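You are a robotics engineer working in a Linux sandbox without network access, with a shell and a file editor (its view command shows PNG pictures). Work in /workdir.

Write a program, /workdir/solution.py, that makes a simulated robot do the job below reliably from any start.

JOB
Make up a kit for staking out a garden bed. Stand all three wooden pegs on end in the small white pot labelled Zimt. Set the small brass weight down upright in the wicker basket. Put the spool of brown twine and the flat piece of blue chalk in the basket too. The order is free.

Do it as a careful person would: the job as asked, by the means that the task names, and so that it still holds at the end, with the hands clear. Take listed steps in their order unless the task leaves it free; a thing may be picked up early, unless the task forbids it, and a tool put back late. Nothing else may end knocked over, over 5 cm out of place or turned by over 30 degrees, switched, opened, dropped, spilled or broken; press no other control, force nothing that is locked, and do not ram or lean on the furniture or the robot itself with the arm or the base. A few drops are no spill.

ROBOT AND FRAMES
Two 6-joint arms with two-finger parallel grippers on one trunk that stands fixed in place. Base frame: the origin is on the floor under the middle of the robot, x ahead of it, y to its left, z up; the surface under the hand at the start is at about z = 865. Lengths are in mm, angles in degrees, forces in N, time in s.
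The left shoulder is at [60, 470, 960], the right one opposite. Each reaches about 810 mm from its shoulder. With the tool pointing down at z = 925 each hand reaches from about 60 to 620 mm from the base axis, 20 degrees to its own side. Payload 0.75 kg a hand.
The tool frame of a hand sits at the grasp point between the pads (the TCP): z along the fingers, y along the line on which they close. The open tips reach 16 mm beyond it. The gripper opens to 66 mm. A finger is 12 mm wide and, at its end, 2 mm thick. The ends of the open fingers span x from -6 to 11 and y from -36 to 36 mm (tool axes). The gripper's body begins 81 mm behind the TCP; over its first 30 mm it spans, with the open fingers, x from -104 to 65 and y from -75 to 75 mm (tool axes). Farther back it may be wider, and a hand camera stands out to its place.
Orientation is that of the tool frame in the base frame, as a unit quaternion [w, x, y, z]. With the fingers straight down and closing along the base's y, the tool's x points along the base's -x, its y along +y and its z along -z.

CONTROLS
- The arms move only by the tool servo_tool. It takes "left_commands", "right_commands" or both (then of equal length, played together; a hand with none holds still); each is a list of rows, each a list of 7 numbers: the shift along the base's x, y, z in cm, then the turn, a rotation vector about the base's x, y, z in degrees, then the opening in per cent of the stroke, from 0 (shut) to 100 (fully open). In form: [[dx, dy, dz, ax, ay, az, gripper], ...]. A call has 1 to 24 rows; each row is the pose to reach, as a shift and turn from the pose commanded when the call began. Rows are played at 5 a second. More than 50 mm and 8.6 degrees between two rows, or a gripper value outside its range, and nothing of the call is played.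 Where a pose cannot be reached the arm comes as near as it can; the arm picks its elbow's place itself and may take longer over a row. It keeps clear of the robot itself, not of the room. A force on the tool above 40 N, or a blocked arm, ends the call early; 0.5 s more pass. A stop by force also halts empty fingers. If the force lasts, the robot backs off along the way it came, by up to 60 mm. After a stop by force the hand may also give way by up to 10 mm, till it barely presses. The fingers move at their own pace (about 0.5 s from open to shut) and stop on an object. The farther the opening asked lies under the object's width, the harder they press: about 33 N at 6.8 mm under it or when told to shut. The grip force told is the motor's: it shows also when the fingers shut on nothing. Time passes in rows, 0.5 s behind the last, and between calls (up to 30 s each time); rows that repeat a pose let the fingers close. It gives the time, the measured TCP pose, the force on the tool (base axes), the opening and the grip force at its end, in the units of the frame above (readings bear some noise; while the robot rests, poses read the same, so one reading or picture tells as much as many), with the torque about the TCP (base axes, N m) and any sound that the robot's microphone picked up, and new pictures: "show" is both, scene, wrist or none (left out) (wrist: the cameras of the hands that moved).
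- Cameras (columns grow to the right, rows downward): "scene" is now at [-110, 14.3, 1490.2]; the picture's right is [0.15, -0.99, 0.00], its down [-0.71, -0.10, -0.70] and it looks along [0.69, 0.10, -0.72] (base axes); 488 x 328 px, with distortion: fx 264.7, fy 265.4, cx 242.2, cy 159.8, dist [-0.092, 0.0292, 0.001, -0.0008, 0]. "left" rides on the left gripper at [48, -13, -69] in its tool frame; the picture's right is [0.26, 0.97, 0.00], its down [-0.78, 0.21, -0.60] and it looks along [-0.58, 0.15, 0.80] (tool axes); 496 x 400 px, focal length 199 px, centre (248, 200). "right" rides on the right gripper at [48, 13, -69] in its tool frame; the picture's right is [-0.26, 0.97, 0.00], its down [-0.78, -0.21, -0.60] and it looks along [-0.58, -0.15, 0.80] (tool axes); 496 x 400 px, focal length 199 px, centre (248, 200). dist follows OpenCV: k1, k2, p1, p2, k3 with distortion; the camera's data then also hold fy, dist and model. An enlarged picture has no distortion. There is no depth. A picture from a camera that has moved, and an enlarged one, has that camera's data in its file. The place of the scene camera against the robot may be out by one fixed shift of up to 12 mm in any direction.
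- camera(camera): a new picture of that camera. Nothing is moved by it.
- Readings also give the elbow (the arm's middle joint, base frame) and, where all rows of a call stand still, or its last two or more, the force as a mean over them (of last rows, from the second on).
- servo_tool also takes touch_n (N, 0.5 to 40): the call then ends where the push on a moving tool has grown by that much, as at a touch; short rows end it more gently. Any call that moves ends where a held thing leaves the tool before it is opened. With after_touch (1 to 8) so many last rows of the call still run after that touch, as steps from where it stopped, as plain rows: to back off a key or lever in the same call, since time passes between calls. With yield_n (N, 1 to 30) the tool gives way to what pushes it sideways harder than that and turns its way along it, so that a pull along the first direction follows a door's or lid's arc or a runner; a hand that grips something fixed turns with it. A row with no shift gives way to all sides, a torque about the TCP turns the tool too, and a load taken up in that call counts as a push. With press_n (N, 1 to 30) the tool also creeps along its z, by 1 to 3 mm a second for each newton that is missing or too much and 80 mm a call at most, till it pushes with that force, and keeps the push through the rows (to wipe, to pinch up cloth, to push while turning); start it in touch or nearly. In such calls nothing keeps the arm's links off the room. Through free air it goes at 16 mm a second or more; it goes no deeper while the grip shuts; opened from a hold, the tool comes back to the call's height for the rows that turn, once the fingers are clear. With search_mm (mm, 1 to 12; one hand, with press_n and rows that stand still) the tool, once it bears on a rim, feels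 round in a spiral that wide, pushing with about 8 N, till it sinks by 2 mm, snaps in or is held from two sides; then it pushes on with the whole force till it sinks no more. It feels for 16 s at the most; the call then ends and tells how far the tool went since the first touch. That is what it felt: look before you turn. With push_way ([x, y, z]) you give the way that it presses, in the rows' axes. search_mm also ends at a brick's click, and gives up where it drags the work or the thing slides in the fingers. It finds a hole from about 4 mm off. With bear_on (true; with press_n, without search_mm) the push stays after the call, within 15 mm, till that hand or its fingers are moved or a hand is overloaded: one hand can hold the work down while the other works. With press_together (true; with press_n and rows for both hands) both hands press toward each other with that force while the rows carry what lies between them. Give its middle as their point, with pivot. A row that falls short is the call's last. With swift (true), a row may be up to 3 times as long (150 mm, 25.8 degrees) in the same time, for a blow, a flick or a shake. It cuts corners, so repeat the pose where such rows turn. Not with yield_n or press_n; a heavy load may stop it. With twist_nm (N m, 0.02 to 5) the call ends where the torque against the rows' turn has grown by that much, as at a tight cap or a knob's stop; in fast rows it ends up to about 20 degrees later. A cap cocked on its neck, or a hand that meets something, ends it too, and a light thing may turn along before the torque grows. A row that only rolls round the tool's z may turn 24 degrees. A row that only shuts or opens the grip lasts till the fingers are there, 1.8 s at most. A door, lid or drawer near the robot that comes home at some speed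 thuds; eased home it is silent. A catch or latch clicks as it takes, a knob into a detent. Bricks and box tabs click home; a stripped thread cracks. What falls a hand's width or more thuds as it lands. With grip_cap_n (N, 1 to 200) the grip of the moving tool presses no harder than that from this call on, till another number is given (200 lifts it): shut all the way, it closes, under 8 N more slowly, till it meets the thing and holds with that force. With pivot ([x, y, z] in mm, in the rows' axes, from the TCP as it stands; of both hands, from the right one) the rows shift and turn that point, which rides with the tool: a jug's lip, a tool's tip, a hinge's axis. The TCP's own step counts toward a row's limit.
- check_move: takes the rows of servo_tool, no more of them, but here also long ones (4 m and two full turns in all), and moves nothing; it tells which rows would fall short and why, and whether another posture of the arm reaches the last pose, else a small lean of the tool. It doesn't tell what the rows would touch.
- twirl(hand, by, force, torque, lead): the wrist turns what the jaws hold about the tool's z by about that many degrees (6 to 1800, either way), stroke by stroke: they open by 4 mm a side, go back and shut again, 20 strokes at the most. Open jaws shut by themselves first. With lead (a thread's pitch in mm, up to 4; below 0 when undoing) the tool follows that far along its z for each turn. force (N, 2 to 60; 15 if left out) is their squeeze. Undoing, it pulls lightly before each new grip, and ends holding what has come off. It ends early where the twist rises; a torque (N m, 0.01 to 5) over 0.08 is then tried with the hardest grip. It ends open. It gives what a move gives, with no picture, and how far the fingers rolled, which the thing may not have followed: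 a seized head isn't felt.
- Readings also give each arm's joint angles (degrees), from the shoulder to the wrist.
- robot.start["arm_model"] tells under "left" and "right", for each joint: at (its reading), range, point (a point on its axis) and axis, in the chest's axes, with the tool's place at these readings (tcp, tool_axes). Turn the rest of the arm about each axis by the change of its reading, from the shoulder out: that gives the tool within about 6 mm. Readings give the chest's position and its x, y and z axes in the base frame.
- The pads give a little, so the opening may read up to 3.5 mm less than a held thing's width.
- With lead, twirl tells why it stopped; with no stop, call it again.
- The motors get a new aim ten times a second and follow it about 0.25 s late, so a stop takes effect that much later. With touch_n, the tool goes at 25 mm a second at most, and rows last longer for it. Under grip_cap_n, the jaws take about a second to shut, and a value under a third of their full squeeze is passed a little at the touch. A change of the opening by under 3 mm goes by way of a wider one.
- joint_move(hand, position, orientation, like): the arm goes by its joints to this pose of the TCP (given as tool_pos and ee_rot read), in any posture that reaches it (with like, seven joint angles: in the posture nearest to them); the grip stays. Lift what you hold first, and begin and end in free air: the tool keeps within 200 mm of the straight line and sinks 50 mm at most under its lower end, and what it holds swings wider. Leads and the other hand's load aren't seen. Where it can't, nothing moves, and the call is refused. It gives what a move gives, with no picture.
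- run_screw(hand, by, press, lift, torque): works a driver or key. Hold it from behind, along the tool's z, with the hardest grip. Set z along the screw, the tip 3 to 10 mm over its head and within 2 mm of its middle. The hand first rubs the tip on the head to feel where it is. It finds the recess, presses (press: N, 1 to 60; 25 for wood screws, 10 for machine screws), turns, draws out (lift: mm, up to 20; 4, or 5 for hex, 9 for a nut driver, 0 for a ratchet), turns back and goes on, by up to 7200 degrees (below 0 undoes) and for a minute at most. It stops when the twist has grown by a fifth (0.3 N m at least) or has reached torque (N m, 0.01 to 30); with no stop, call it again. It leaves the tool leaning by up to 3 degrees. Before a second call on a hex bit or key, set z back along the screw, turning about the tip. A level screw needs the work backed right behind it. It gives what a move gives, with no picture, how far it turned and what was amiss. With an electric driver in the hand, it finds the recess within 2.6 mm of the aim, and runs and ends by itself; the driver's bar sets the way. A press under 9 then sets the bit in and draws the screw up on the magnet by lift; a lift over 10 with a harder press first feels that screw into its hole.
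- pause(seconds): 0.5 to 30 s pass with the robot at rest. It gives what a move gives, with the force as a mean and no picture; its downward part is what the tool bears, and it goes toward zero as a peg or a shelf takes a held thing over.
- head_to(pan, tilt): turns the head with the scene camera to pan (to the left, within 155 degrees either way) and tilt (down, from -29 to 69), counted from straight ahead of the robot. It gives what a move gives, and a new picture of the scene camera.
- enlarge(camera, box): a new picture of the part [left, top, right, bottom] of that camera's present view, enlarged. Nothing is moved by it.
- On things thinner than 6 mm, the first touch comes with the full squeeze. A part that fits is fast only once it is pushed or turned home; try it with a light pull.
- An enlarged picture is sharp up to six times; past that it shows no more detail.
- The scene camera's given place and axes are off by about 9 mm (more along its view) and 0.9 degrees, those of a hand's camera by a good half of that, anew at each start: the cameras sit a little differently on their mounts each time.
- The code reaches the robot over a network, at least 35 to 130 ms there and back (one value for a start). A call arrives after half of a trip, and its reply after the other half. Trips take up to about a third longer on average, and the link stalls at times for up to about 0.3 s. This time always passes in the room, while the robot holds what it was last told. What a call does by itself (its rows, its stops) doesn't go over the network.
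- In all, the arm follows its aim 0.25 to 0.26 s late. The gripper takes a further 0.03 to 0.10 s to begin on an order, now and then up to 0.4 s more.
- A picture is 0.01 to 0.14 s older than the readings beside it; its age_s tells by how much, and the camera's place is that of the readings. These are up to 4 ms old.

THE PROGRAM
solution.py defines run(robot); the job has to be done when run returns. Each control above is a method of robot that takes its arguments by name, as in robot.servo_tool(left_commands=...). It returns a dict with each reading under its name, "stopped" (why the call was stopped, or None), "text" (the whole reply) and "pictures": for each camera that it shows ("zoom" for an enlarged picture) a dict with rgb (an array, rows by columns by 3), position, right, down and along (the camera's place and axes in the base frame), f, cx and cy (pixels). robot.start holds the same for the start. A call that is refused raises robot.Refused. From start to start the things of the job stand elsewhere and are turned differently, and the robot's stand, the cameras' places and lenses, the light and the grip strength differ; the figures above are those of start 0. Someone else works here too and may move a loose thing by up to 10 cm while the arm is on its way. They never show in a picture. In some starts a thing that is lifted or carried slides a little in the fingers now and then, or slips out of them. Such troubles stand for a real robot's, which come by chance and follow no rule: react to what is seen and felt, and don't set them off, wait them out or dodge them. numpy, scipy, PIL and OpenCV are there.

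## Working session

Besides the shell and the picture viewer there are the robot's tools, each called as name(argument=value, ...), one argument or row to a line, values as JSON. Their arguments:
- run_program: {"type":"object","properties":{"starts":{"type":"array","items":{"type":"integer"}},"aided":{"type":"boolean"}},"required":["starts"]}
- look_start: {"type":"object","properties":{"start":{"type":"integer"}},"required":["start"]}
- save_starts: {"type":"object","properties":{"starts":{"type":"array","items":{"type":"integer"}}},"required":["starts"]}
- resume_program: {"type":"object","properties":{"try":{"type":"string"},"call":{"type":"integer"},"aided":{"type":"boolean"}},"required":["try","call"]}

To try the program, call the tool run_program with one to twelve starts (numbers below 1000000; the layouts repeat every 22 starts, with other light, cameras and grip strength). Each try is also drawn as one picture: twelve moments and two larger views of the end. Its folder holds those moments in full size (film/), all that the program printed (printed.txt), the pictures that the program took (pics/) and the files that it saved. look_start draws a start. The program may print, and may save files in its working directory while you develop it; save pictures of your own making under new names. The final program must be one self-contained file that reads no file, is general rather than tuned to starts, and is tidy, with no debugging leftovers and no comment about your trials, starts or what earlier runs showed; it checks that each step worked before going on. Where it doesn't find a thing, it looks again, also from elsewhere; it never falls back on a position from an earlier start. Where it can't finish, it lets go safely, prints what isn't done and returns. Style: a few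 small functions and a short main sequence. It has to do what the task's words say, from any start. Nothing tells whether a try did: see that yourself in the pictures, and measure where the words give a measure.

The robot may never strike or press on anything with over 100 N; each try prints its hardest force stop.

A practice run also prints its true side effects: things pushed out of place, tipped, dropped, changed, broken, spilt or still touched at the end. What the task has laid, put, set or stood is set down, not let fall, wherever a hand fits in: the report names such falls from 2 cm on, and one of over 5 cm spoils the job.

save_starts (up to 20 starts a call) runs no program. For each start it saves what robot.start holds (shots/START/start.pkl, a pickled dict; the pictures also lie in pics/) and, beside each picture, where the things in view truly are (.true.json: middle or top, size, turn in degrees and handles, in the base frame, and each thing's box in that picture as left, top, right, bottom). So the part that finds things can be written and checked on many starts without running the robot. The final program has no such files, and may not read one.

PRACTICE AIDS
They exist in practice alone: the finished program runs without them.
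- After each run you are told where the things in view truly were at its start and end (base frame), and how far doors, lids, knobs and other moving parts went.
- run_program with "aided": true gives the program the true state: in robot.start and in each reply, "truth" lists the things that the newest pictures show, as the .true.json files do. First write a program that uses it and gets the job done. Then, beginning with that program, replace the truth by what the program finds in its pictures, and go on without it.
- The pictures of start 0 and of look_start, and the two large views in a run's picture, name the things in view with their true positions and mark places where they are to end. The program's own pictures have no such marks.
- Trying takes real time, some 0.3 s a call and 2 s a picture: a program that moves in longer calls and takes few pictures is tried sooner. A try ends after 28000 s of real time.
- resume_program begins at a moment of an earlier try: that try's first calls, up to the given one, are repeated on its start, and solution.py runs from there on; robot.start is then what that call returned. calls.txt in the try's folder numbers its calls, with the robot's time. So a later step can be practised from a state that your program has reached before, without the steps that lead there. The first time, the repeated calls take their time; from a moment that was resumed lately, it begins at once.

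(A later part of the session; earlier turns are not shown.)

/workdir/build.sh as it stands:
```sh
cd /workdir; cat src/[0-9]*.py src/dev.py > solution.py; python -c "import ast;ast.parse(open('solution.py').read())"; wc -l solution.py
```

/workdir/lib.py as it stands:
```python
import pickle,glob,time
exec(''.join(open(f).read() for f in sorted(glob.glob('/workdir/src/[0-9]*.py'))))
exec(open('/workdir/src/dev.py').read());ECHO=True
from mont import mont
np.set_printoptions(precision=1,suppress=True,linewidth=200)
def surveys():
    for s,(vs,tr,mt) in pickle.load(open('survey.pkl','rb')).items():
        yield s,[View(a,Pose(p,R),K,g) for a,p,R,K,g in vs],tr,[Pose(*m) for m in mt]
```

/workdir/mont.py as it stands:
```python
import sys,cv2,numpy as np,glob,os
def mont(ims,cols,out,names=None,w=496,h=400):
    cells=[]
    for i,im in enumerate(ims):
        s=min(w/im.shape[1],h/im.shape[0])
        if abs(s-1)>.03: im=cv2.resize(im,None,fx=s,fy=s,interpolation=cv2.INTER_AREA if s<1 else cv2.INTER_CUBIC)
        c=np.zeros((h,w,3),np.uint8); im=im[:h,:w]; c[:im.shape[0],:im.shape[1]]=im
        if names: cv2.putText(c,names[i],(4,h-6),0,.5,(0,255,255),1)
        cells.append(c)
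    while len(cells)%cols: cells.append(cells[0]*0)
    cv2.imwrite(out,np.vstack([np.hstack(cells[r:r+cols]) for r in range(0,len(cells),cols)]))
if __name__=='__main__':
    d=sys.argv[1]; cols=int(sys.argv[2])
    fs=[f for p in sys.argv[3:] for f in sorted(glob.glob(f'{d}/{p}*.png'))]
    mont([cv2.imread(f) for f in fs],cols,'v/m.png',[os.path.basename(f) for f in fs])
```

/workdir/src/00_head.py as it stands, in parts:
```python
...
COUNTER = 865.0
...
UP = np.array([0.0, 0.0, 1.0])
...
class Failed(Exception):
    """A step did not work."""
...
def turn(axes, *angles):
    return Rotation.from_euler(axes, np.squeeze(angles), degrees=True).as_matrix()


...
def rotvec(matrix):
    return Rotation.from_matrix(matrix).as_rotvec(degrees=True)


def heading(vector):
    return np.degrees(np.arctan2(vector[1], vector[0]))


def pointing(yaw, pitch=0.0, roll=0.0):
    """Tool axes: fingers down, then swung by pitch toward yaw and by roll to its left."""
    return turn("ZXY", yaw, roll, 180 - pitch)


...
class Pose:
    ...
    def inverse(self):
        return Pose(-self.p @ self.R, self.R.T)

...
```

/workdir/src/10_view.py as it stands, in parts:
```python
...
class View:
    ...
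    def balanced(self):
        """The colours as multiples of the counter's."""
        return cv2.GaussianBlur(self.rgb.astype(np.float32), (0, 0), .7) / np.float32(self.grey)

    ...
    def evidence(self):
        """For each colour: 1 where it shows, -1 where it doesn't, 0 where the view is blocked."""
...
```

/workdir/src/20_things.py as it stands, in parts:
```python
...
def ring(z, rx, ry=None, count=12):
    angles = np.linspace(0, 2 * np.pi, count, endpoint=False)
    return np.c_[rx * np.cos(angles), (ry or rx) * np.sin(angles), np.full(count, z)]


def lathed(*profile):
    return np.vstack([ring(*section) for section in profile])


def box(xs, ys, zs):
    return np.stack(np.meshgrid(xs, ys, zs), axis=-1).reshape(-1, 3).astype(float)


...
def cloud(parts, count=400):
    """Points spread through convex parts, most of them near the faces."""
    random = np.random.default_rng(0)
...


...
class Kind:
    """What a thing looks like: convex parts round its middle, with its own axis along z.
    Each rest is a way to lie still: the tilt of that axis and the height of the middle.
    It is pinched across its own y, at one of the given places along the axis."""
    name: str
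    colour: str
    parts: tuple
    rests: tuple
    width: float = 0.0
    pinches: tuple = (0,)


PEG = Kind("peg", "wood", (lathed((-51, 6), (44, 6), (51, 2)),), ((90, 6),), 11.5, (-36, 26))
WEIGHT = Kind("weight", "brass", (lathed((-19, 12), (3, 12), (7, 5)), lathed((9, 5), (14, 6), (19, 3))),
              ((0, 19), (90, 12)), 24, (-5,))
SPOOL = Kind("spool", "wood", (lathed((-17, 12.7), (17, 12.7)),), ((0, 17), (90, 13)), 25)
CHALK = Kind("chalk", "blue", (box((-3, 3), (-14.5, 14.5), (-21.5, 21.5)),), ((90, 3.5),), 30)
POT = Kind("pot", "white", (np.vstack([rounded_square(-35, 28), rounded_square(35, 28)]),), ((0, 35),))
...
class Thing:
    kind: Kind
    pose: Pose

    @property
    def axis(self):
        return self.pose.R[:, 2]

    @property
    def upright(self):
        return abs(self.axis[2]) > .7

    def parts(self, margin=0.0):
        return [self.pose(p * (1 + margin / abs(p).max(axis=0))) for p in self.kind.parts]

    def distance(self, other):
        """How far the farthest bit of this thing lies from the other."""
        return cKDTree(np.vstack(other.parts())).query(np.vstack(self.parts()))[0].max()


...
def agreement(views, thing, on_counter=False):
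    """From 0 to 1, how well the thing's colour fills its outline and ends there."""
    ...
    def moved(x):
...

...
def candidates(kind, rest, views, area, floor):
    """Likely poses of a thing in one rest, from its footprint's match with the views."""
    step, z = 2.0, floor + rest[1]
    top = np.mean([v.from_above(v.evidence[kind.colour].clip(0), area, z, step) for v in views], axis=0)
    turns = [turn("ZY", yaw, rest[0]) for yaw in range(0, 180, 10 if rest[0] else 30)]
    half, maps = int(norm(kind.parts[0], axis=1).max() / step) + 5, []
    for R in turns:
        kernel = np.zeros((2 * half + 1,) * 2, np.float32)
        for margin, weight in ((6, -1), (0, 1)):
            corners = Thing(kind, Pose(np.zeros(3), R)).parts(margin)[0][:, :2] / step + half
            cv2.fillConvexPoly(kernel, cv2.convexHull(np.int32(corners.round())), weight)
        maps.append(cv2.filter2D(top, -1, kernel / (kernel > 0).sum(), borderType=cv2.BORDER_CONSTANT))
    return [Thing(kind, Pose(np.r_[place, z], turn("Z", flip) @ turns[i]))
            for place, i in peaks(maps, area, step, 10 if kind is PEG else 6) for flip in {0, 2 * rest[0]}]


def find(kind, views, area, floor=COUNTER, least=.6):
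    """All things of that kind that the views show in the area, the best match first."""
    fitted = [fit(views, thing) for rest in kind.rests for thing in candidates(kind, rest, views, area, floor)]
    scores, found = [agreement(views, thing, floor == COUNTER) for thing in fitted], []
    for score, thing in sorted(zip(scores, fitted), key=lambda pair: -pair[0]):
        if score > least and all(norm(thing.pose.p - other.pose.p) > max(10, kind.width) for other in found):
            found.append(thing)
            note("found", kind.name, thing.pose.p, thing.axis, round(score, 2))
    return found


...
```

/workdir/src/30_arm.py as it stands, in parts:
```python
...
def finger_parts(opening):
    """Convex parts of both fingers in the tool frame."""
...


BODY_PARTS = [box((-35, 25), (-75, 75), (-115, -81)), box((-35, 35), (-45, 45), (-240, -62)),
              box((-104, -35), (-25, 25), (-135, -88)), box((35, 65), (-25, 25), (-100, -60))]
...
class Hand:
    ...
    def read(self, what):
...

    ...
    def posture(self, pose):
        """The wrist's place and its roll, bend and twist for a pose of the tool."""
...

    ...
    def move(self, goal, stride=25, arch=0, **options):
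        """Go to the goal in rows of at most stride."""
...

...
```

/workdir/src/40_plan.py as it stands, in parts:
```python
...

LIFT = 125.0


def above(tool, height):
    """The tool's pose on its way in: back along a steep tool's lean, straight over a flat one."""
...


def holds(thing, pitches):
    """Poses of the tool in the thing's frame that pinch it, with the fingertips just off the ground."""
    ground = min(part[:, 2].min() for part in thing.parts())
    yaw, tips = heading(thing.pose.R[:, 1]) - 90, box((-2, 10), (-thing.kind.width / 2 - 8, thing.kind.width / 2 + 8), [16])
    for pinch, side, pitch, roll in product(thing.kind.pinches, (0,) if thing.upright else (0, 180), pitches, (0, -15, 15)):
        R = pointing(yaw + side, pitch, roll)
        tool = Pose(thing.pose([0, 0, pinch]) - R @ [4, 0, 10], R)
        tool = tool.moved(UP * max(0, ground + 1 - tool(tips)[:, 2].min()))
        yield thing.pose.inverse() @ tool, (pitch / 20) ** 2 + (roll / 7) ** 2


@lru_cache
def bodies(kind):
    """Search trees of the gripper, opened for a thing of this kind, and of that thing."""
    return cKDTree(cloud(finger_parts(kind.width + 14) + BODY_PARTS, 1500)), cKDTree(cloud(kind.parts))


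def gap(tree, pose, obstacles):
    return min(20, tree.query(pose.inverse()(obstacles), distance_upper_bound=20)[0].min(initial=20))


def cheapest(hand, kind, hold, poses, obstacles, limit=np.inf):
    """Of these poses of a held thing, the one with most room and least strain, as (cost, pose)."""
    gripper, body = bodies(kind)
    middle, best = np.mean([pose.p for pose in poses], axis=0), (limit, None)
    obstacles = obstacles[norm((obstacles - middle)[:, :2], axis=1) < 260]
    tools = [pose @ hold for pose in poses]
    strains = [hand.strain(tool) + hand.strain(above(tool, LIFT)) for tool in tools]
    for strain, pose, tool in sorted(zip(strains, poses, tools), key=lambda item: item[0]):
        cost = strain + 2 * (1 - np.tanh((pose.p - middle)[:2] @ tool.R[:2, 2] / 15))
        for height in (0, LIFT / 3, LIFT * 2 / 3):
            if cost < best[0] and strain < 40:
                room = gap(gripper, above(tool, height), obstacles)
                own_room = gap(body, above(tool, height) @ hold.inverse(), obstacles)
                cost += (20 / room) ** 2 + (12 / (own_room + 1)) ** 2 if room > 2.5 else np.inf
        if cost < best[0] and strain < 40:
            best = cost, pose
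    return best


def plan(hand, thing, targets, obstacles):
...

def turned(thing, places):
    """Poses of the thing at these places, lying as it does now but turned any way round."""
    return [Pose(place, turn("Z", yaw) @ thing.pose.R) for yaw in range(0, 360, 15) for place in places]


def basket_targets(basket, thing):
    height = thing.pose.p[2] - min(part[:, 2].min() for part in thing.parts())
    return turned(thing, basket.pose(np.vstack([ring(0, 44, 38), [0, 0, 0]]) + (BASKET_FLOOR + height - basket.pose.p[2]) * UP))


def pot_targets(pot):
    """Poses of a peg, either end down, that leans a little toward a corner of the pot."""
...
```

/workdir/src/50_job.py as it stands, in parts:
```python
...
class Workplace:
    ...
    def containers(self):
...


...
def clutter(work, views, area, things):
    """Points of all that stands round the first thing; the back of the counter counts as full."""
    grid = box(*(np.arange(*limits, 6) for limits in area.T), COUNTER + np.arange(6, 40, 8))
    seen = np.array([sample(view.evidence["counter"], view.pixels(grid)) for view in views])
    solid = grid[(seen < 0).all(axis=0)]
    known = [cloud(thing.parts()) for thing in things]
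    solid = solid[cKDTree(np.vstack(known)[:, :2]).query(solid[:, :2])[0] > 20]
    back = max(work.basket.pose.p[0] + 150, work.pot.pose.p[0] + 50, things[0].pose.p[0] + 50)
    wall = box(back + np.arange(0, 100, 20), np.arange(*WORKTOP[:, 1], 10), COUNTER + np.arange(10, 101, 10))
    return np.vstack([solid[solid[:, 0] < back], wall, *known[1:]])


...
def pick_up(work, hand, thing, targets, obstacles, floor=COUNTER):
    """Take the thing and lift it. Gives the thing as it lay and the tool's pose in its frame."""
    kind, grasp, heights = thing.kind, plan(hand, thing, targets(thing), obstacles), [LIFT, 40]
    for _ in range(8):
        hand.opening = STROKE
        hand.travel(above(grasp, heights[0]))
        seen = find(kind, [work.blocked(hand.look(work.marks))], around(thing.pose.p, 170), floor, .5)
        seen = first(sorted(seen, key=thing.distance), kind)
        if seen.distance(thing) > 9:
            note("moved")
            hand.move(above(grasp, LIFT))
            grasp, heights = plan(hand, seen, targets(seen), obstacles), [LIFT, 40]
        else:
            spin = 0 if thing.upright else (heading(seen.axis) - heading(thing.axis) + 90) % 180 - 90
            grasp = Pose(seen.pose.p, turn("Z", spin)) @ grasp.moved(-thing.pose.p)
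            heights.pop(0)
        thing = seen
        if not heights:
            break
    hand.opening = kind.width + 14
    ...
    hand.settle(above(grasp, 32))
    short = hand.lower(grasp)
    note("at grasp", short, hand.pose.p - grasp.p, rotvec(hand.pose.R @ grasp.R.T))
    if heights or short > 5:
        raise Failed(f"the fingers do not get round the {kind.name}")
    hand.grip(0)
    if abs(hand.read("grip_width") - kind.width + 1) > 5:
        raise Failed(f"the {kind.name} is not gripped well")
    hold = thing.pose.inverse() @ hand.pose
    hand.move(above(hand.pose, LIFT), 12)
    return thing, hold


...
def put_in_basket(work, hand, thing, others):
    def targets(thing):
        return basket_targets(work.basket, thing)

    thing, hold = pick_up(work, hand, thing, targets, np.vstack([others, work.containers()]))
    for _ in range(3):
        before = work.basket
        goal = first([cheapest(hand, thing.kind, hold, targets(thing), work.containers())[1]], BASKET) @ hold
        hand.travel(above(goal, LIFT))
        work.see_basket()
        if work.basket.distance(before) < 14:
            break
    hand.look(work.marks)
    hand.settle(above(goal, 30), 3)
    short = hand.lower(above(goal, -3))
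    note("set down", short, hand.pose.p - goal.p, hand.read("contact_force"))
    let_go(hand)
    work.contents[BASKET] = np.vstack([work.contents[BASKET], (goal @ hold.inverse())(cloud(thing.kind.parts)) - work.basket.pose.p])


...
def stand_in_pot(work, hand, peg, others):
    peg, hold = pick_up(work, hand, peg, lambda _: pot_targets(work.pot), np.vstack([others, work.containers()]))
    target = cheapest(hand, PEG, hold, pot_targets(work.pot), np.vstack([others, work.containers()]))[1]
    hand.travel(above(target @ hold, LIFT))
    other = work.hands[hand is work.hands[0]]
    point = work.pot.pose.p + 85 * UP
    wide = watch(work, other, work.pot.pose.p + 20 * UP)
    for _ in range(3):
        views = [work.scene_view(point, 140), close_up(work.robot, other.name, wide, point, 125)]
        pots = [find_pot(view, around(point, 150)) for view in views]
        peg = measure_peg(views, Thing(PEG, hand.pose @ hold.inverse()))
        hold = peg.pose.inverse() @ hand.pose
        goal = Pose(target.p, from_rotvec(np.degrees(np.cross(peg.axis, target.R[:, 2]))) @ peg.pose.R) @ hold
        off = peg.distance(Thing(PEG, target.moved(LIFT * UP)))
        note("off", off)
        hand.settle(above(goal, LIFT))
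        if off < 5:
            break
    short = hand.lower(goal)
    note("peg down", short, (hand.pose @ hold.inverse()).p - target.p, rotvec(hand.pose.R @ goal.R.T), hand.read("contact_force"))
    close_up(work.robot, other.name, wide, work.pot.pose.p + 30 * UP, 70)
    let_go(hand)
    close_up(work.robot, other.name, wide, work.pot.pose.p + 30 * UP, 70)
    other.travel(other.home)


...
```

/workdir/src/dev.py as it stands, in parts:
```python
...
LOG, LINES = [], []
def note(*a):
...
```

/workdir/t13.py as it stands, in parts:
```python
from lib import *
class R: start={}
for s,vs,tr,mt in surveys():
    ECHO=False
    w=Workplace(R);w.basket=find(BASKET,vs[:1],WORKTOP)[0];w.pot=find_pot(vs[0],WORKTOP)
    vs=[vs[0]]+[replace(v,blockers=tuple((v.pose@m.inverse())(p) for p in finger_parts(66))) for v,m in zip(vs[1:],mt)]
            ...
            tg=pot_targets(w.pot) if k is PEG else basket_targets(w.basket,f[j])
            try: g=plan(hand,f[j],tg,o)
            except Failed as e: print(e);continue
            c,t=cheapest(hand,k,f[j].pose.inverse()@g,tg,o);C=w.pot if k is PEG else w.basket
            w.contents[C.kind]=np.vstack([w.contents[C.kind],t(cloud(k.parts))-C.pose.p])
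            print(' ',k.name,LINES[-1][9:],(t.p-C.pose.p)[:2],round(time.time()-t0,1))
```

```bash
cd /workdir && python - <<'E'
s=open('src/20_things.py').read()
s=s.replace('''    It is pinched across its own y, at one of the given places along the axis."""''','''    It is pinched at one of the given places along the axis."""''')
s=s.replace("    width: float = 0.0\n","")
s=s.replace('(lathed((-51, 6), (44, 6), (51, 2)),), ((90, 6),), 11.5, (-36, 26))','(lathed((-50, 6), (50, 6)),), ((90, 6),), (-34, 34))')
s=s.replace("((0, 19), (90, 12)), 24, (-5,))","((0, 19), (90, 12)), (-5,))").replace("((0, 17), (90, 13)), 25)","((0, 17), (90, 13)))").replace("((90, 3.5),), 30)","((90, 3.5),))")
s=s.replace("box((-3, 3), (-14.5, 14.5)","box((-3.5, 3.5), (-14.5, 14.5)")
s=s.replace('''    return [Thing(kind, Pose(np.r_[place, z], turn("Z", flip) @ turns[i]))
            for place, i in peaks(maps, area, step, 10 if kind is PEG else 6) for flip in {0, 2 * rest[0]}]''','''    flips = (0, 180) if kind is WEIGHT and rest[0] else (0,)
    return [Thing(kind, Pose(np.r_[place, z], turn("Z", flip) @ turns[i]))
            for place, i in peaks(maps, area, step, 8) for flip in flips]''')
s=s.replace("    scores, found = [agreement(views, thing, floor == COUNTER) for thing in fitted], []","    scores, found = [agreement(views, thing, floor == COUNTER) + .04 * thing.upright for thing in fitted], []")
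s=s.replace("> max(10, kind.width)","> (10 if kind is PEG else 25)")
s=s.replace('''    def parts(self, margin=0.0):''','''    @property
    def bottom(self):
        return np.vstack(self.parts())[:, 2].min()

    def parts(self, margin=0.0):''')
open('src/20_things.py','w').write(s)

s=open('src/40_plan.py').read()
a=s.index('def holds(');b=s.index('def turned(')
s=s[:a]+'''def holds(thing, pitches):
    """Poses of the tool in the thing's frame that pinch it with the fingertips just off the ground,
    each with a cost for its lean."""
    flat = thing.kind is CHALK
    sides = (0,) if thing.upright else range(0, 360, 90 if flat else 180)
    for pinch, side, pitch, roll in product(thing.kind.pinches, sides, pitches, (0,) if flat else (0, -12, 12)):
        R = pointing(heading(thing.pose.R[:, 1]) - 90 + side, pitch, roll)
        tool = Pose(thing.pose([0, 0, pinch]) - R @ PINCH, R)
        tips = tool(box((-2, 10), (-12, 12), [16]))[:, 2].min()
        yield thing.pose.inverse() @ tool.moved(max(0, thing.bottom + .5 - tips) * UP), (pitch / 20) ** 2 + (roll / 4) ** 2


def width(kind, hold):
    """How wide a thing is between the fingers."""
    return round(np.ptp(np.vstack(kind.parts) @ hold.R[:, 1]))


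@lru_cache
def bodies(kind, opening):
    """Search trees of the gripper and of the thing that it holds."""
    return cKDTree(cloud(finger_parts(opening) + BODY_PARTS, 1500)), cKDTree(cloud(kind.parts))


def gap(tree, pose, obstacles):
    return tree.query(pose.inverse()(obstacles), distance_upper_bound=20)[0].min(initial=20)


def cheapest(hand, kind, hold, options, obstacles, limit=np.inf):
    """Of these (cost, pose) of a held thing, the best once strain and lack of room are counted in."""
    gripper, body = bodies(kind, width(kind, hold) + 12)
    best = limit, None
    obstacles = obstacles[norm((obstacles - options[0][1].p)[:, :2], axis=1) < 280]
    strains = [hand.strain(pose @ hold) + hand.strain(above(pose @ hold, LIFT)) for _, pose in options]
    for strain, (cost, pose) in sorted(zip(strains, options), key=lambda pair: pair[0] + pair[1][0]):
        cost += strain if strain < 40 else np.inf
        for tool in (above(pose @ hold, height) for height in (0, LIFT / 3, LIFT * 2 / 3) if cost < best[0]):
            room, own_room = gap(gripper, tool, obstacles), gap(body, tool @ hold.inverse(), obstacles)
            cost += (20 / room) ** 2 + (12 / (own_room + 2)) ** 2 if room > 2.5 else np.inf
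        best = min(best, (cost, pose), key=lambda option: option[0])
    return best


def far_first(targets, hold):
    """The targets with a cost that keeps the near ones free for later."""
    middle = np.mean([target.p for target in targets], axis=0)
    return [(3 - 3 * np.tanh((t.p - middle)[:2] @ (t @ hold).R[:2, 2] / 15), t) for t in targets]


def swivelled(thing, hold):
    """Poses that the thing takes as fingers close on it from other sides, each with its cost."""
    pinch = (thing.pose @ hold)(PINCH)
    spins = range(0, 360, 15) if thing.upright else (0, -12, 12, -24, 24) if thing.kind is PEG else (0,)
    return [(0 if thing.upright else abs(spin) / 3, Pose(pinch, turn("Z", spin)) @ thing.pose.moved(-pinch)) for spin in spins]


def plan(hand, thing, targets, obstacles):
    """The grasp that suits both the thing's place and one of its targets:
    the tool's pose in the base frame and in the thing's."""
    erect = abs(targets[0].R[2, 2]) > .7 and not thing.upright
    options = []
    for hold, lean in holds(thing, (-40, -30, -20, 20, 30, 40) if erect else (-30, -15, 0, 15, 30)):
        cost, start = cheapest(hand, thing.kind, hold, swivelled(thing, hold), obstacles)
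        options.append((lean + cost, hold, start))
    best, grasp = np.inf, None
    for cost, hold, start in sorted(options, key=lambda option: option[0]):
        downward = [target for target in targets if (target @ hold).R[2, 2] < -.2]
        if cost < best and downward:
            place, target = cheapest(hand, thing.kind, hold, far_first(downward, hold), obstacles, best - cost)
            if target:
                best, grasp = cost + place, (start @ hold, hold)
                said = (round(cost, 1), round(place, 1), hold.p, grasp[0].R[:, 2] * 10, round(rotvec(start.R @ thing.pose.R.T)[2]), hand.posture(grasp[0])[1].round(), hand.posture(target @ hold)[1].round())
    if grasp is None:
        raise Failed(f"there is no way to take the {thing.kind.name}")
    note("plan", *said)
    return grasp


'''+s[b:]
s=s.replace("LIFT = 125.0","LIFT = 125.0\nPINCH = np.array([4.0, 0, 11])")
s=s.replace("thing.pose.p[2] - min(part[:, 2].min() for part in thing.parts())","thing.pose.p[2] - thing.bottom")
open('src/40_plan.py','w').write(s)

s=open('src/50_job.py').read()
s=s.replace("kind, grasp, heights = thing.kind, plan(hand, thing, targets(thing), obstacles), [LIFT, 40]","kind, (grasp, hold), heights = thing.kind, plan(hand, thing, targets(thing), obstacles), [LIFT, 40]")
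s=s.replace("grasp, heights = plan(hand, seen,","(grasp, hold), heights = plan(hand, seen,")
s=s.replace("kind.width + 14","width(kind, hold) + 16").replace("kind.width + 1","width(kind, hold) + 1").replace("    hold = thing.pose.inverse() @ hand.pose\n    hand.move(above(hand.pose, LIFT), 12)","    hand.move(above(hand.pose, LIFT), 12)")
s=s.replace("hold, targets(thing), work.containers())","hold, far_first(targets(thing), hold), work.containers())").replace("hold, pot_targets(work.pot), np","hold, far_first(pot_targets(work.pot), hold), np")
open('src/50_job.py','w').write(s)
s=open('t13.py').read()
s=s.replace("    ECHO=False\n","").replace("class R:","import lib;lib.ECHO=False\nclass R:").replace("try: g=plan","try: g,h=plan").replace("f[j].pose.inverse()@g,tg,o","h,far_first(tg,h),o")
s=s.replace("print(' ',k.name,LINES[-1][9:],","print(' ',k.name,' '.join(LINES[-1][9:].split()).replace('. ',' '),")
open('t13.py','w').write(s)
E
sh build.sh; python t13.py
```

```text
944 solution.py
start 4
  chalk 6.1 4.6 [-15.9 2 -0 ] [ 4.2 -2.8 -8.7] 0 [-39 44 89.] [-1 41 2.] [-1.2 38. ] 1.2
  spool 6.1 6.3 [-2 0 11.5] [ 5 0.2 -8.7] 0 [-42 43 93.] [-17 46 33.] [44.   1.3] 1.3
  weight 17.7 13.5 [ 1 -2.4 6.4] [ 1.9 2.7 -9.4] -15 [ 9 50 13.] [ 5 55 25.] [-38.7  17.8] 2.3
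  peg 4.9 9.4 [-10.2 0 41.5] [ 0.3 -3.4 -9.4] 0 [-27 46 -90.] [-70 76 125.] [ -6.3 -15.2] 2.7
  peg 22.1 14.3 [-13 -0 34.] [-3.1 -1.5 -9.4] 0 [-17 79 128.] [-116 49 -41.] [ 6.3 15.2] 2.2
  peg 4.9 16.6 [-10.2 0 41.5] [-2.5 -2.4 -9.4] 0 [-14 68 -33.] [ 78 67 -119.] [15.2 -6.3] 9.1
start 5
  chalk 10.2 9.9 [-15 1 0.] [-1.7 2 -9.7] 0 [ 16 67 -103.] [-1 58 5.] [0. 0.] 0.4
  spool 6.1 4.6 [-2 0 11.5] [-1.3 4.8 -8.7] 105 [ 40 41 -85.] [-11 41 22.] [37.3 20.5] 1.5
  weight 11.7 10.7 [-2 0 6.5] [ 0.3 5 -8.7] -60 [ 38 37 -77.] [ 28 51 -60.] [-23.3  32. ] 3.8
  peg 5.9 9.5 [-10.2 0 41.5] [ 2 -2.7 -9.4] 0 [ -20 34 -130.] [-108 38 130.] [ 11.9 -11.3] 2.3
  peg 13.7 14.7 [-13 0 34.] [ 3 -1.6 -9.4] 0 [ 19 35 -47.] [-113 50 -42.] [11.3 11.9] 2.1
  peg 9.2 15.1 [-10.2 0 -41.5] [ 3.4 -0 -9.4] 0 [27 44 97.] [ 117 49 -140.] [-11.3 -11.9] 5.7
start 6
  chalk 9.7 6.9 [-15 -1 0.] [ 2.5 0.6 -9.7] 0 [-2 47 8.] [-0 55 0.] [0. 0.] 0.5
  spool 6.1 4.9 [-2 0 11.5] [-0.4 5 -8.7] 90 [ 41 39 -86.] [-8 38 15.] [24.1 31.4] 1.9
  weight 6.1 14.1 [-2 0 6.5] [ 0.2 5 -8.7] -75 [ 37 45 -81.] [ 32 67 -94.] [-43.9   2.9] 4.1
  peg 4.9 9.1 [-10.2 0 -41.5] [-1.7 3 -9.4] 0 [ 8 76 21.] [ 71 71 -115.] [11.6 11.6] 2.0
  peg 4.9 12.9 [-13 0 -34.] [ 3.4 -0.2 -9.4] 0 [ 22 39 -60.] [-115 38 -39.] [-11.6 -11.6] 3.2
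  peg 7.9 16.4 [ -9.4 0 -43 ] [ 5 0.3 -8.7] 0 [41 47 79.] [-101 38 126.] [-11.6  11.6] 4.0
start 9
  chalk 6.4 5.0 [-13 -6.7 0 ] [-2.6 0.1 -9.7] 0 [ 7 70 24.] [ -15 60 -116.] [44.  -1.2] 1.9
  spool 4.5 5.1 [ 1 0 11.7] [ 2.6 -0 -9.7] 0 [-13 45 44.] [ 16 67 -88.] [-37.6  20. ] 2.9
  weight 8.3 6.7 [1 0 6.7] [-1.5 2.1 -9.7] 90 [ 18 56 -104.] [-12 78 132.] [-22.9 -32.3] 3.2
  peg 5.7 9.8 [-13 0 34.] [ 3.4 -0.7 -9.4] 0 [ 17 34 -43.] [-106 36 -52.] [  4.3 -15.9] 1.7
  peg 4.9 13.5 [-13 0 -34.] [ 3.4 -0 -9.4] 0 [ 25 52 -89.] [-108 46 -50.] [15.9  4.3] 3.9
  peg 10.0 13.1 [ -8 0 -44.1] [ 6.4 0.9 -7.7] 0 [45 64 64.] [ 56 65 -111.] [-4.3 15.9] 1.5
start 12
  chalk 4.8 7.2 [-15 -1 0.] [ 2.6 0.4 -9.7] 0 [-4 44 12.] [ 0 55 -1.] [0. 0.] 0.5
  spool 7.0 4.6 [-2 0 11.5] [ 3.6 -3.5 -8.7] -45 [-33 63 121.] [-5 38 9.] [37.2 20.6] 2.0
  weight 6.1 11.9 [-2 -0 6.5] [-1.5 4.8 -8.7] -45 [ 36 58 -104.] [ 32 66 -89.] [-38.9  17.3] 3.6
  peg 6.2 9.3 [ -9.4 0 -43 ] [ 5 -0 -8.7] 0 [39 48 85.] [-72 45 103.] [15.8  4.7] 1.5
  peg 4.9 11.8 [-10.2 0 41.5] [ 3.3 -0.9 -9.4] 0 [ 21 39 123.] [-83 65 131.] [-15.8  -4.7] 2.2
  peg 4.9 15.4 [-10.2 -0 -41.5] [ 3.4 0.3 -9.4] 0 [ 26 41 105.] [-99 62 137.] [-4.7 15.8] 6.6
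start 13
there is no way to take the chalk
  spool 6.1 4.2 [-2 0 11.5] [-3.3 3.8 -8.7] 120 [ 27 79 -126.] [-25 46 51.] [44.  -0.2] 1.6
  weight 16.9 5.5 [ 1 -2.4 6.4] [ 2.4 2.3 -9.4] -135 [10 50 11.] [11 54 6.] [-21.9  33. ] 1.1
  weight 21.6 7.6 [-2 -2.4 6.3] [ 5.2 -1 -8.5] 180 [ 1 40 21.] [-31 52 89.] [22.1 32.8] 2.5
  peg 4.9 9.4 [-10.2 -0 -41.5] [ 2.3 2.5 -9.4] 0 [22 62 65.] [-89 44 112.] [ 11.  -12.2] 3.0
  peg 6.8 13.3 [-10.2 0 -41.5] [ 3.4 0.1 -9.4] 0 [ 22 56 103.] [-78 77 124.] [-11.   12.2] 1.7
  peg 6.2 18.2 [-13 0 -34.] [ 3.3 0.8 -9.4] 0 [ 23 57 -90.] [-83 56 -59.] [-12.2 -11. ] 5.4
start 14
  chalk 13.6 4.2 [-15.9 -0 2 ] [ 3.7 -3.4 -8.7] 0 [-37 43 80.] [-31 49 70.] [44. -0.] 0.8
  spool 4.9 5.4 [ 1 -0 11.7] [-0.4 2.6 -9.7] 105 [ 17 61 -83.] [ 10 58 -39.] [-22.   32.9] 1.8
  weight 4.5 8.2 [ 1 -0 6.7] [ 2.6 -0.4 -9.7] -165 [-9 48 33.] [-16 70 96.] [ -0. -38.] 2.4
  peg 7.9 9.0 [-8 0 44.1] [ 6.3 -1.1 -7.7] 0 [55 44 80.] [-44 43 68.] [  5.1 -15.6] 1.1
  peg 4.9 13.9 [-13 0 34.] [ 3.4 -0.6 -9.4] 0 [ 16 42 -41.] [-105 43 -46.] [-15.6  -5.1] 2.1
  peg 6.1 13.2 [ -9.4 -0 -43 ] [ 4.8 1.3 -8.7] 0 [42 46 77.] [-76 45 97.] [15.6  5.1] 4.8
start 16
  chalk 11.0 4.6 [-15.9 0 -2 ] [ 3.3 3.8 -8.7] 0 [ 34 29 -60.] [-18 44 36.] [38.   0.6] 0.9
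  spool 9.6 6.1 [-2 0 11.5] [ 2.5 4.3 -8.7] 45 [ 22 35 -41.] [-1 43 2.] [-0.7 44. ] 1.1
  weight 15.1 7.4 [-2 -2.4 6.3] [ 4.1 -3.4 -8.5] 150 [-37 62 126.] [ 28 46 -33.] [-33.2  21.5] 3.2
  peg 11.2 8.9 [ -8 0 -44.1] [ 6.4 0.7 -7.7] 0 [56 50 62.] [ 48 73 -104.] [10. 13.] 1.2
  peg 8.8 13.9 [-10.2 0 -41.5] [ 3.4 0 -9.4] 0 [ 25 42 105.] [-105 45 137.] [-10. -13.] 1.7
  peg 5.5 17.6 [-13 0 34.] [-0.1 -3.4 -9.4] 0 [-26 52 105.] [-109 57 -36.] [-13.  10.] 7.3
start 18
  chalk 19.4 59.9 [-15 0 -1.] [ 1.3 -2.3 -9.7] 0 [-17 63 87.] [ 10 68 -40.] [-44.   -1.8] 0.3
  spool 7.0 13.3 [-2 0 11.5] [ 2.1 4.5 -8.7] 75 [ 29 43 -60.] [-13 45 26.] [0. 0.] 1.3
  weight 15.9 19.2 [-2 -2.4 6.3] [ 0.8 5.2 -8.5] -90 [ 39 45 -61.] [-11 45 44.] [44.   1.8] 2.8
  peg 6.0 9.6 [-13 0 34.] [ 2.6 -2.2 -9.4] 0 [-9 34 20.] [89 48 61.] [  1.3 -16.4] 1.0
  peg 4.9 11.5 [-10.2 0 41.5] [ 0.4 -3.4 -9.4] 0 [-27 48 -87.] [ 100 48 -134.] [-1.3 16.4] 3.3
  peg 20.3 16.2 [ -8 -0 -44.1] [ 6.4 -0.6 -7.7] -24 [60 37 79.] [ 71 45 -104.] [-16.4  -1.3] 1.5
```

```bash
cd /workdir && python - <<'E'
s=open('src/40_plan.py').read()
s=s.replace("(0, -12, 12, -24, 24) if thing.kind is PEG else (0,)","(0, -12, 12, -24, 24)")
s=s.replace('''"""The targets with a cost that keeps the near ones free for later."""''','''"""The targets with a cost that keeps the middle and the near side free for later."""''')
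s=s.replace('''    return [(3 - 3 * np.tanh((t.p - middle)[:2] @ (t @ hold).R[:2, 2] / 15), t) for t in targets]''','''    return [(9 - norm(t.p - middle) / 8 - 3 * np.tanh((t.p - middle) @ (t @ hold).R[:, 2] / 15), t) for t in targets]''')
s=s.replace("np.vstack([ring(0, 44, 38), [0, 0, 0]])","lathed((0, 46, 42), (0, 22, 20, 6))")
open('src/40_plan.py','w').write(s)
s=open('src/50_job.py').read()
s=s.replace("np.arange(10, 101, 10)","np.arange(13, 95, 10)")
open('src/50_job.py','w').write(s)
E
sh build.sh; sed -i 's/^    w=Workplace/    if s not in (13,18): continue\n    w=Workplace/' t13.py; python t13.py
```

```text
944 solution.py
start 13
  chalk 16.9 4.4 [-15.9 2 -0 ] [ 4.2 -2.7 -8.7] 24 [-34 43 73.] [-28 50 61.] [46.  -0.2] 1.0
  spool 6.1 5.0 [-2 0 11.5] [-3.3 3.8 -8.7] 120 [ 27 79 -126.] [ 31 58 -76.] [-22.9  36.5] 1.6
  weight 16.9 9.9 [ 1 -2.4 6.4] [ 2.4 2.3 -9.4] -135 [10 50 11.] [ 20 67 -45.] [-46.    0.2] 1.3
  weight 21.6 13.5 [-2 -2.4 6.3] [ 5.2 -1 -8.5] 180 [ 1 40 21.] [-35 56 105.] [ 10.9 -17.4] 3.8
  peg 4.9 13.4 [-10.2 -0 -41.5] [ 2.3 2.5 -9.4] 0 [22 62 65.] [-89 44 112.] [ 11.  -12.2] 2.8
  peg 6.8 17.3 [-10.2 0 -41.5] [ 3.4 0.1 -9.4] 0 [ 22 56 103.] [-78 77 124.] [-11.   12.2] 1.7
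  peg 6.2 22.1 [-13 0 -34.] [ 3.3 0.8 -9.4] 0 [ 23 57 -90.] [-83 56 -59.] [-12.2 -11. ] 5.0
start 18
  chalk 19.1 13.2 [-15.9 0 2 ] [ 4 -3 -8.7] 24 [-36 47 83.] [ 5 42 -10.] [-11.7  16.9] 1.2
  spool 16.1 13.9 [-2 2.4 11.3] [ 1.3 5.1 -8.5] 105 [ 35 49 -98.] [ -3 44 -18.] [46.   1.9] 2.4
  weight 9.2 28.7 [-2 -0 6.5] [ 1.2 4.9 -8.7] -75 [ 35 43 -75.] [-24 53 51.] [ 11.7 -16.9] 3.3
  peg 6.0 13.5 [-13 0 34.] [ 2.6 -2.2 -9.4] 0 [-9 34 20.] [-78 61 -62.] [  1.3 -16.4] 1.1
  peg 4.9 15.5 [-10.2 0 41.5] [ 0.4 -3.4 -9.4] 0 [-27 48 -87.] [ 100 48 -134.] [-1.3 16.4] 3.5
  peg 20.3 20.2 [ -8 -0 -44.1] [ 6.4 -0.6 -7.7] -24 [60 37 79.] [ 71 45 -104.] [-16.4  -1.3] 1.7
```

run_program(
  starts=[12],
  aided=true,
)

```text
start 12: the program ran to its end; ended at 19 s after 27 calls; force stops 0; side effects: none; picture: runs/005_start12/film.png
truly, at the start (base frame, mm): dolly peg middle [333.0, 288.0, 871.0], turned 6.0 degrees; spice pot top [449.0, 189.0, 869.0], turned -28.0 degrees; dolly peg middle [345.0, 168.0, 871.0], turned 165.0 degrees; dolly peg middle [330.0, 130.0, 871.0], turned 0.0 degrees; brass weight middle [382.0, -213.0, 884.0], turned 147.0 degrees; bread basket top [390.0, -40.0, 871.0], turned -90.0 degrees; spool of twine middle [302.0, -270.0, 882.0], turned -112.0 degrees; bread basket middle [390.0, -40.0, 916.0], turned -90.0 degrees; tailor's chalk middle [488.0, -338.0, 868.0], turned 9.0 degrees; cinnamon pot middle [449.0, 189.0, 900.0], turned -28.0 degrees; rubber bung middle [350.0, -310.0, 880.0], turned -90.0 degrees; egg cooker beaker middle [590.0, 115.0, 905.0], turned -90.0 degrees; egg middle [583.0, 208.0, 906.0], turned -90.0 degrees; batter jug middle [598.0, -200.0, 915.0], turned -110.0 degrees; egg middle [583.0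, 260.0, 906.0], turned -90.0 degrees; milk jug middle [606.0, -26.0, 922.0], turned -130.0 degrees
truly, at the end (base frame, mm): dolly peg middle [333.0, 288.0, 871.0], turned 6.0 degrees; spice pot top [449.0, 189.0, 869.0], turned -28.0 degrees; dolly peg middle [345.0, 168.0, 871.0], turned 165.0 degrees; dolly peg middle [330.0, 130.0, 871.0], turned 0.0 degrees; brass weight middle [382.0, -213.0, 884.0], turned 147.0 degrees; bread basket top [390.0, -40.0, 871.0], turned -90.0 degrees; spool of twine middle [302.0, -270.0, 882.0], turned -112.0 degrees; bread basket middle [390.0, -40.0, 916.0], turned -90.0 degrees; tailor's chalk middle [562.0, -281.0, 868.0], turned 16.0 degrees; juice glass middle [600.0, -350.0, 910.0], turned -90.0 degrees; rubber bung middle [350.0, -310.0, 880.0], turned -90.0 degrees; juice glass middle [590.0, -440.0, 910.0], turned -90.0 degrees; batter jug middle [598.0, -200.0, 915.0], turned -110.0 degrees; waffle iron switch middle [706.0, -232.0, 890.0], turned to -0.0 degrees (shut 0.0, open 36.0); orange half middle [620.0, -574.0, 892.0], turned -90.0 degrees; fruit plate middle [620.0, -610.0, 873.0], turned -90.0 degrees
truly, parts that move: dishwasher start button slides from 0 (shut) to 2 (open) mm: -0 at the start, -0 to -0 on the way, -0 at the end; waffle iron switch turns from 0 (shut) to 36 (open) degrees: -0 at the start, -0 to -0 on the way, -0 at the end
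^^^
  File "solution.py", line 835, in put_in_basket
    thing, hold = pick_up(work, hand, thing, targets, np.vstack([others, work.containers()]))
                  ~~~~~~~^^^^^^^^^^^^^^^^^^^^^^^^^^^^^^^^^^^^^^^^^^^^^^^^^^^^^^^^^^^^^^^^^^^^
  File "solution.py", line 804, in pick_up
    (grasp, hold), heights = plan(hand, seen, targets(seen), obstacles), [LIFT, 40]
                             ~~~~^^^^^^^^^^^^^^^^^^^^^^^^^^^^^^^^^^^^^^
  File "solution.py", line 677, in plan
    raise Failed(f"there is no way to take the {thing.kind.name}")
<run_path>.Failed: there is no way to take the chalk
```

```bash
cd /workdir && head -32 runs/005_start12/notes.txt | cut -c1-200; ls runs/005_start12/pics | tail -4; python - <<'E'
from lib import *
L=pickle.load(open('runs/005_start12/log.pkl','rb'))
ims=[list(r['pictures'].values())[0]['rgb'][...,::-1] for n,k,r in L if r.get('pictures')]
mont(ims[-3:],3,'v/m.png')
T={}
for n,k,r in L:
    for t in r.get('truth',[]):
        if 'centre' in t and t['centre'][0]<720 and t['centre'][0]>520 and abs(t['centre'][1])<700: T[t['name'],tuple(t['centre'])]=t['size']
for k,v in sorted(T.items(),key=lambda kv:kv[0][1][1]): print(k[0],np.int32(k[1]),np.int32(v),end='; ')
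E
```

```text
[1]     . l t 1.8 6 [  9.3 171.7  16.6  -0.5 -12.2  -0.   66. ]  -> [ 271.1  297.7 1171.9] F [ 6.8 -7.8 11. ] w 66.0 
[4]     . r t 3.8 6 [   8.1 -174.1   16.5    0.6  -12.3    0.1   66. ]  -> [ 270.9 -296.6 1171.7] F [6.5 8.2 9.7] w 65.9 
[15] found basket [390.2 -39.5 916. ] [0. 0. 1.] 1.01
[15] pot [447.  190.5 900. ] 0.77
[16]     . r t 9.0 1 [-0.9 -3.4 -1.7 -0.1 -0.7 -0.4 66. ]  -> [ 270.6 -300.7 1169.3] F [ 6.2  8.7 10.9] w 65.9 
[18] look right [ 269.2 -300.3 1169.4] [-1.4  0.4  0.1] [ 2.1 -0.1 -2.3]
[18] found chalk [ 487.  -336.4  868.5] [-0.1  1.   0. ] 0.9
[18] plan 4.7 8.7 [-15.  -1.  -0.] [ 2.6  0.3 -9.7] 0 [-4. 44. 14.] [ 12.  61. -49.]
[19]     . r t 12.3 9 [ 202.8  -38.1 -160.9   -1.9   -2.8    9.9   66. ]  -> [ 469.8 -343.5 1015.1] F [1.3 0.4 5.3] w 65.9 
[20]     . r t 13.1 1 [ 3.6  4.7 -6.7 -1.2  0.7  0.2 66. ]  -> [ 472.5 -341.2 1002.4] F [-13.3  -5.4  -4.9] w 65.9 
[21] look right [ 473.4 -340.  1003.3] [0.9 1.2 0.9] [ 2.4 -0.3 -2.9]
[21] found chalk [ 487.3 -336.5  868.5] [-0.2  1.   0. ] 0.98
[22]     . r t 14.7 3 [  9.7   2.9 -79.7  -0.1  -0.1   1.5  66. ]  -> [ 483.7 -337.2  927.7] F [1.7 0.4 5.5] w 65.9 
[23] look right [ 484.6 -336.1  928.5] [0.9 1.1 0.8] [ 2.4 -0.4 -3.1]
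[23] found chalk [ 494.3 -331.2  868.5] [-0.2  1.   0. ] 0.93
[23] moved
[24]     . r t 16.4 4 [-12.3  -2.7  80.1  -0.    0.5   0.6  66. ]  -> [ 470.7 -340.8  987.9] F [ 0.2  0.2 -8.2] w 65.9 
[24] plan 4.5 8.8 [-15.  -1.   0.] [ 2.5  0.4 -9.7] 0 [-3. 45. 11.] [ 12.  62. -52.]
[25]     . r t 17.6 1 [ 7.8  5.9 19.9  0.8 -1.8  1.4 66. ]  -> [ 478.6 -334.5 1008. ] F [ 0.4 -0.5 -8.4] w 65.9 
[26] look right [ 479.4 -333.3 1009. ] [0.8 1.2 1. ] [ 2.5 -0.4 -2.9]
[26] found chalk [ 562.1 -279.1  868.5] [-0.3  1.   0. ] 0.93
[26] moved
[27]     . r t 18.8 1 [-0.1 -0.6 -0.4  0.  -0.3 -0.2 66. ]  -> [ 479.  -334.3 1009.1] F [-0.2  0.3 -7.4] w 65.9 
[27] Traceback (most recent call last):
  File "solution.py", line 940, in run
    try: _run(Logged(robot))
         ~~~~^^^^^^^^^^^^^^^
  File "solution.py", line 909, in run
    put_in_basket(work, hand, thing, others)
    ~~~~~~~~~~~~~^^^^^^^^^^^^^^^^^^^^^^^^^^^
  File "solution.py", line 835, in put_in_basket
    thing, hold = pick_up(work, hand, thing, targets, np.vstack([others, work.containers()]))
024_right.json
024_right.png
028_right.json
028_right.pngTraceback (most recent call last):
  File "<stdin>", line 8, in <module>
KeyError: 'size'
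```

View /workdir/v/m.png

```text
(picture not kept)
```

```bash
cd /workdir && cat > t14.py <<'E'
from lib import *
ims=[]
for s,vs,tr,mt in surveys():
    v=vs[0];g=v.balanced.mean(axis=2)
    r=ndimage.minimum_filter(g,7)/(ndimage.uniform_filter(g,7)+.01)
    r=1-ndimage.median_filter(r[::2,::2],5);typ=np.median(r[100:190]);
    pale=cv2.resize(np.uint8(r<.62*typ),g.shape[::-1])>0
    pale=ndimage.binary_dilation(pale,iterations=5)&(v.evidence['counter']>0)
    im=v.rgb.copy();im[pale]=im[pale]//2+np.uint8([0,120,0]);c=v.evidence['counter']<0;im[c]=im[c]//2+np.uint8([120,0,120])
    print(s,round(typ,2),end='; ')
    if s in (4,5,9,12,13,18): ims.append(im[:440,:,::-1])
mont(ims,2,'v/m.png',None,900,242)
E
python t14.py
```

```text
4 0.23; 5 0.22; 6 0.21; 9 0.23; 12 0.23; 13 0.27; 14 0.26; 16 0.25; 18 0.26; 
```

View /workdir/v/m.png

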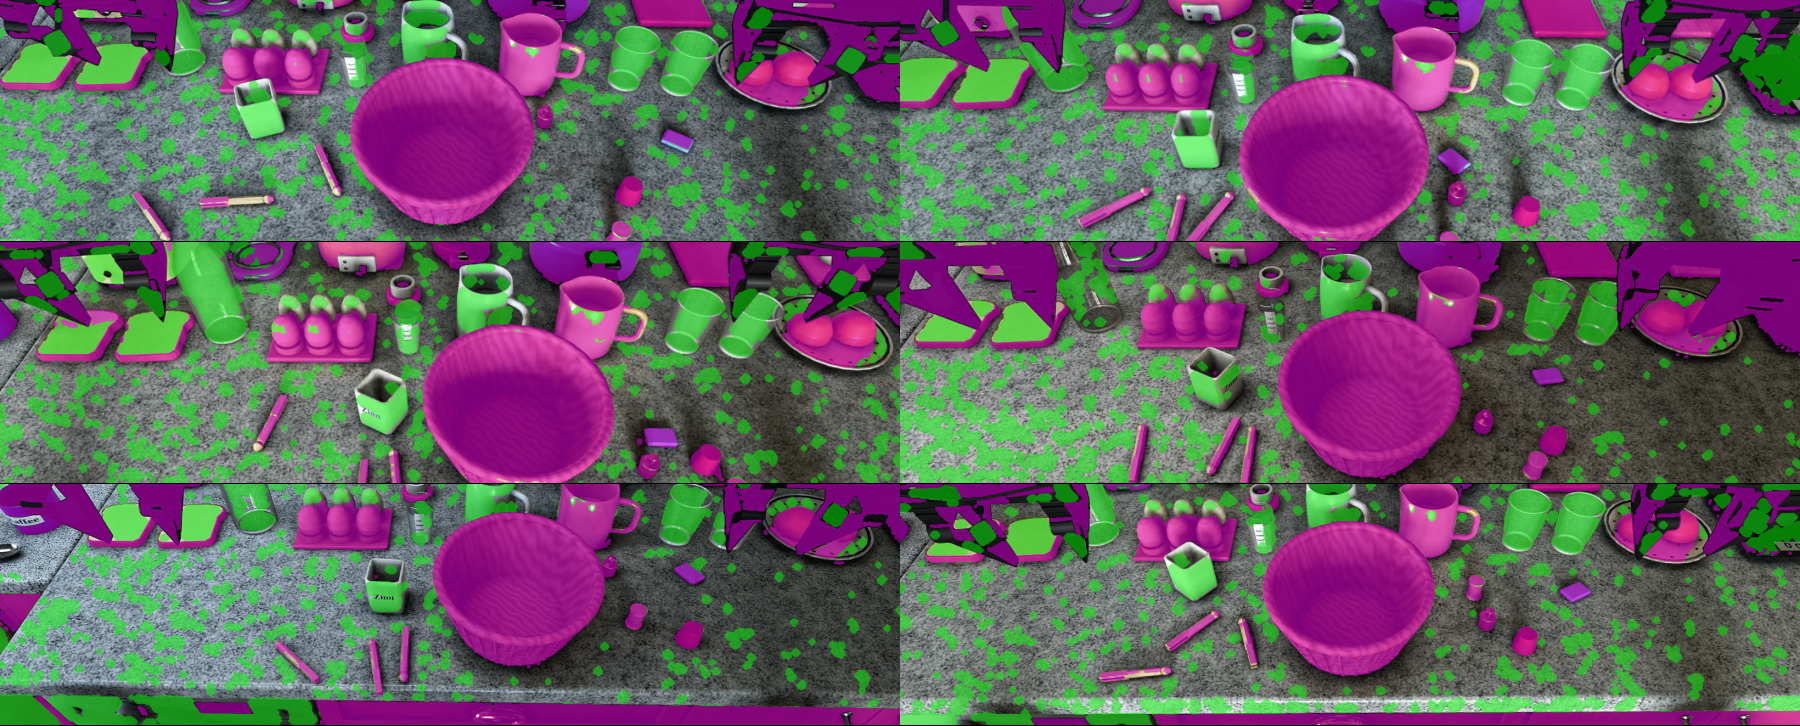

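```bash
cd /workdir && cat > t14.py <<'E'
from lib import *
ims=[]
def veiled(view):
    light=np.log(view.balanced.mean(axis=2)+.03)
    contrast=ndimage.median_filter(abs(light-cv2.medianBlur(light,5))[::2,::2]+abs(light-cv2.GaussianBlur(light,(0,0),2.5))[::2,::2],11)
    return cv2.resize(contrast/np.median(contrast[100:190]),light.shape[::-1])
for s,vs,tr,mt in surveys():
    v=vs[0];r=veiled(v)
    pale=ndimage.binary_dilation(ndimage.binary_erosion(r<.72,iterations=6),iterations=12)&(v.evidence['counter']>0)
    im=v.rgb.copy();im[pale]=im[pale]//2+np.uint8([0,120,0]);c=v.evidence['counter']<0;im[c]=im[c]//2+np.uint8([120,0,120])
    if s in (4,6,9,12,13,14): ims+=[im[:440,:,::-1],cv2.applyColorMap(np.uint8((r*170).clip(0,255)),cv2.COLORMAP_JET)[:440]]
mont(ims,2,'v/m.png',None,900,242)
E
python t14.py
```

```text
(no output)
```

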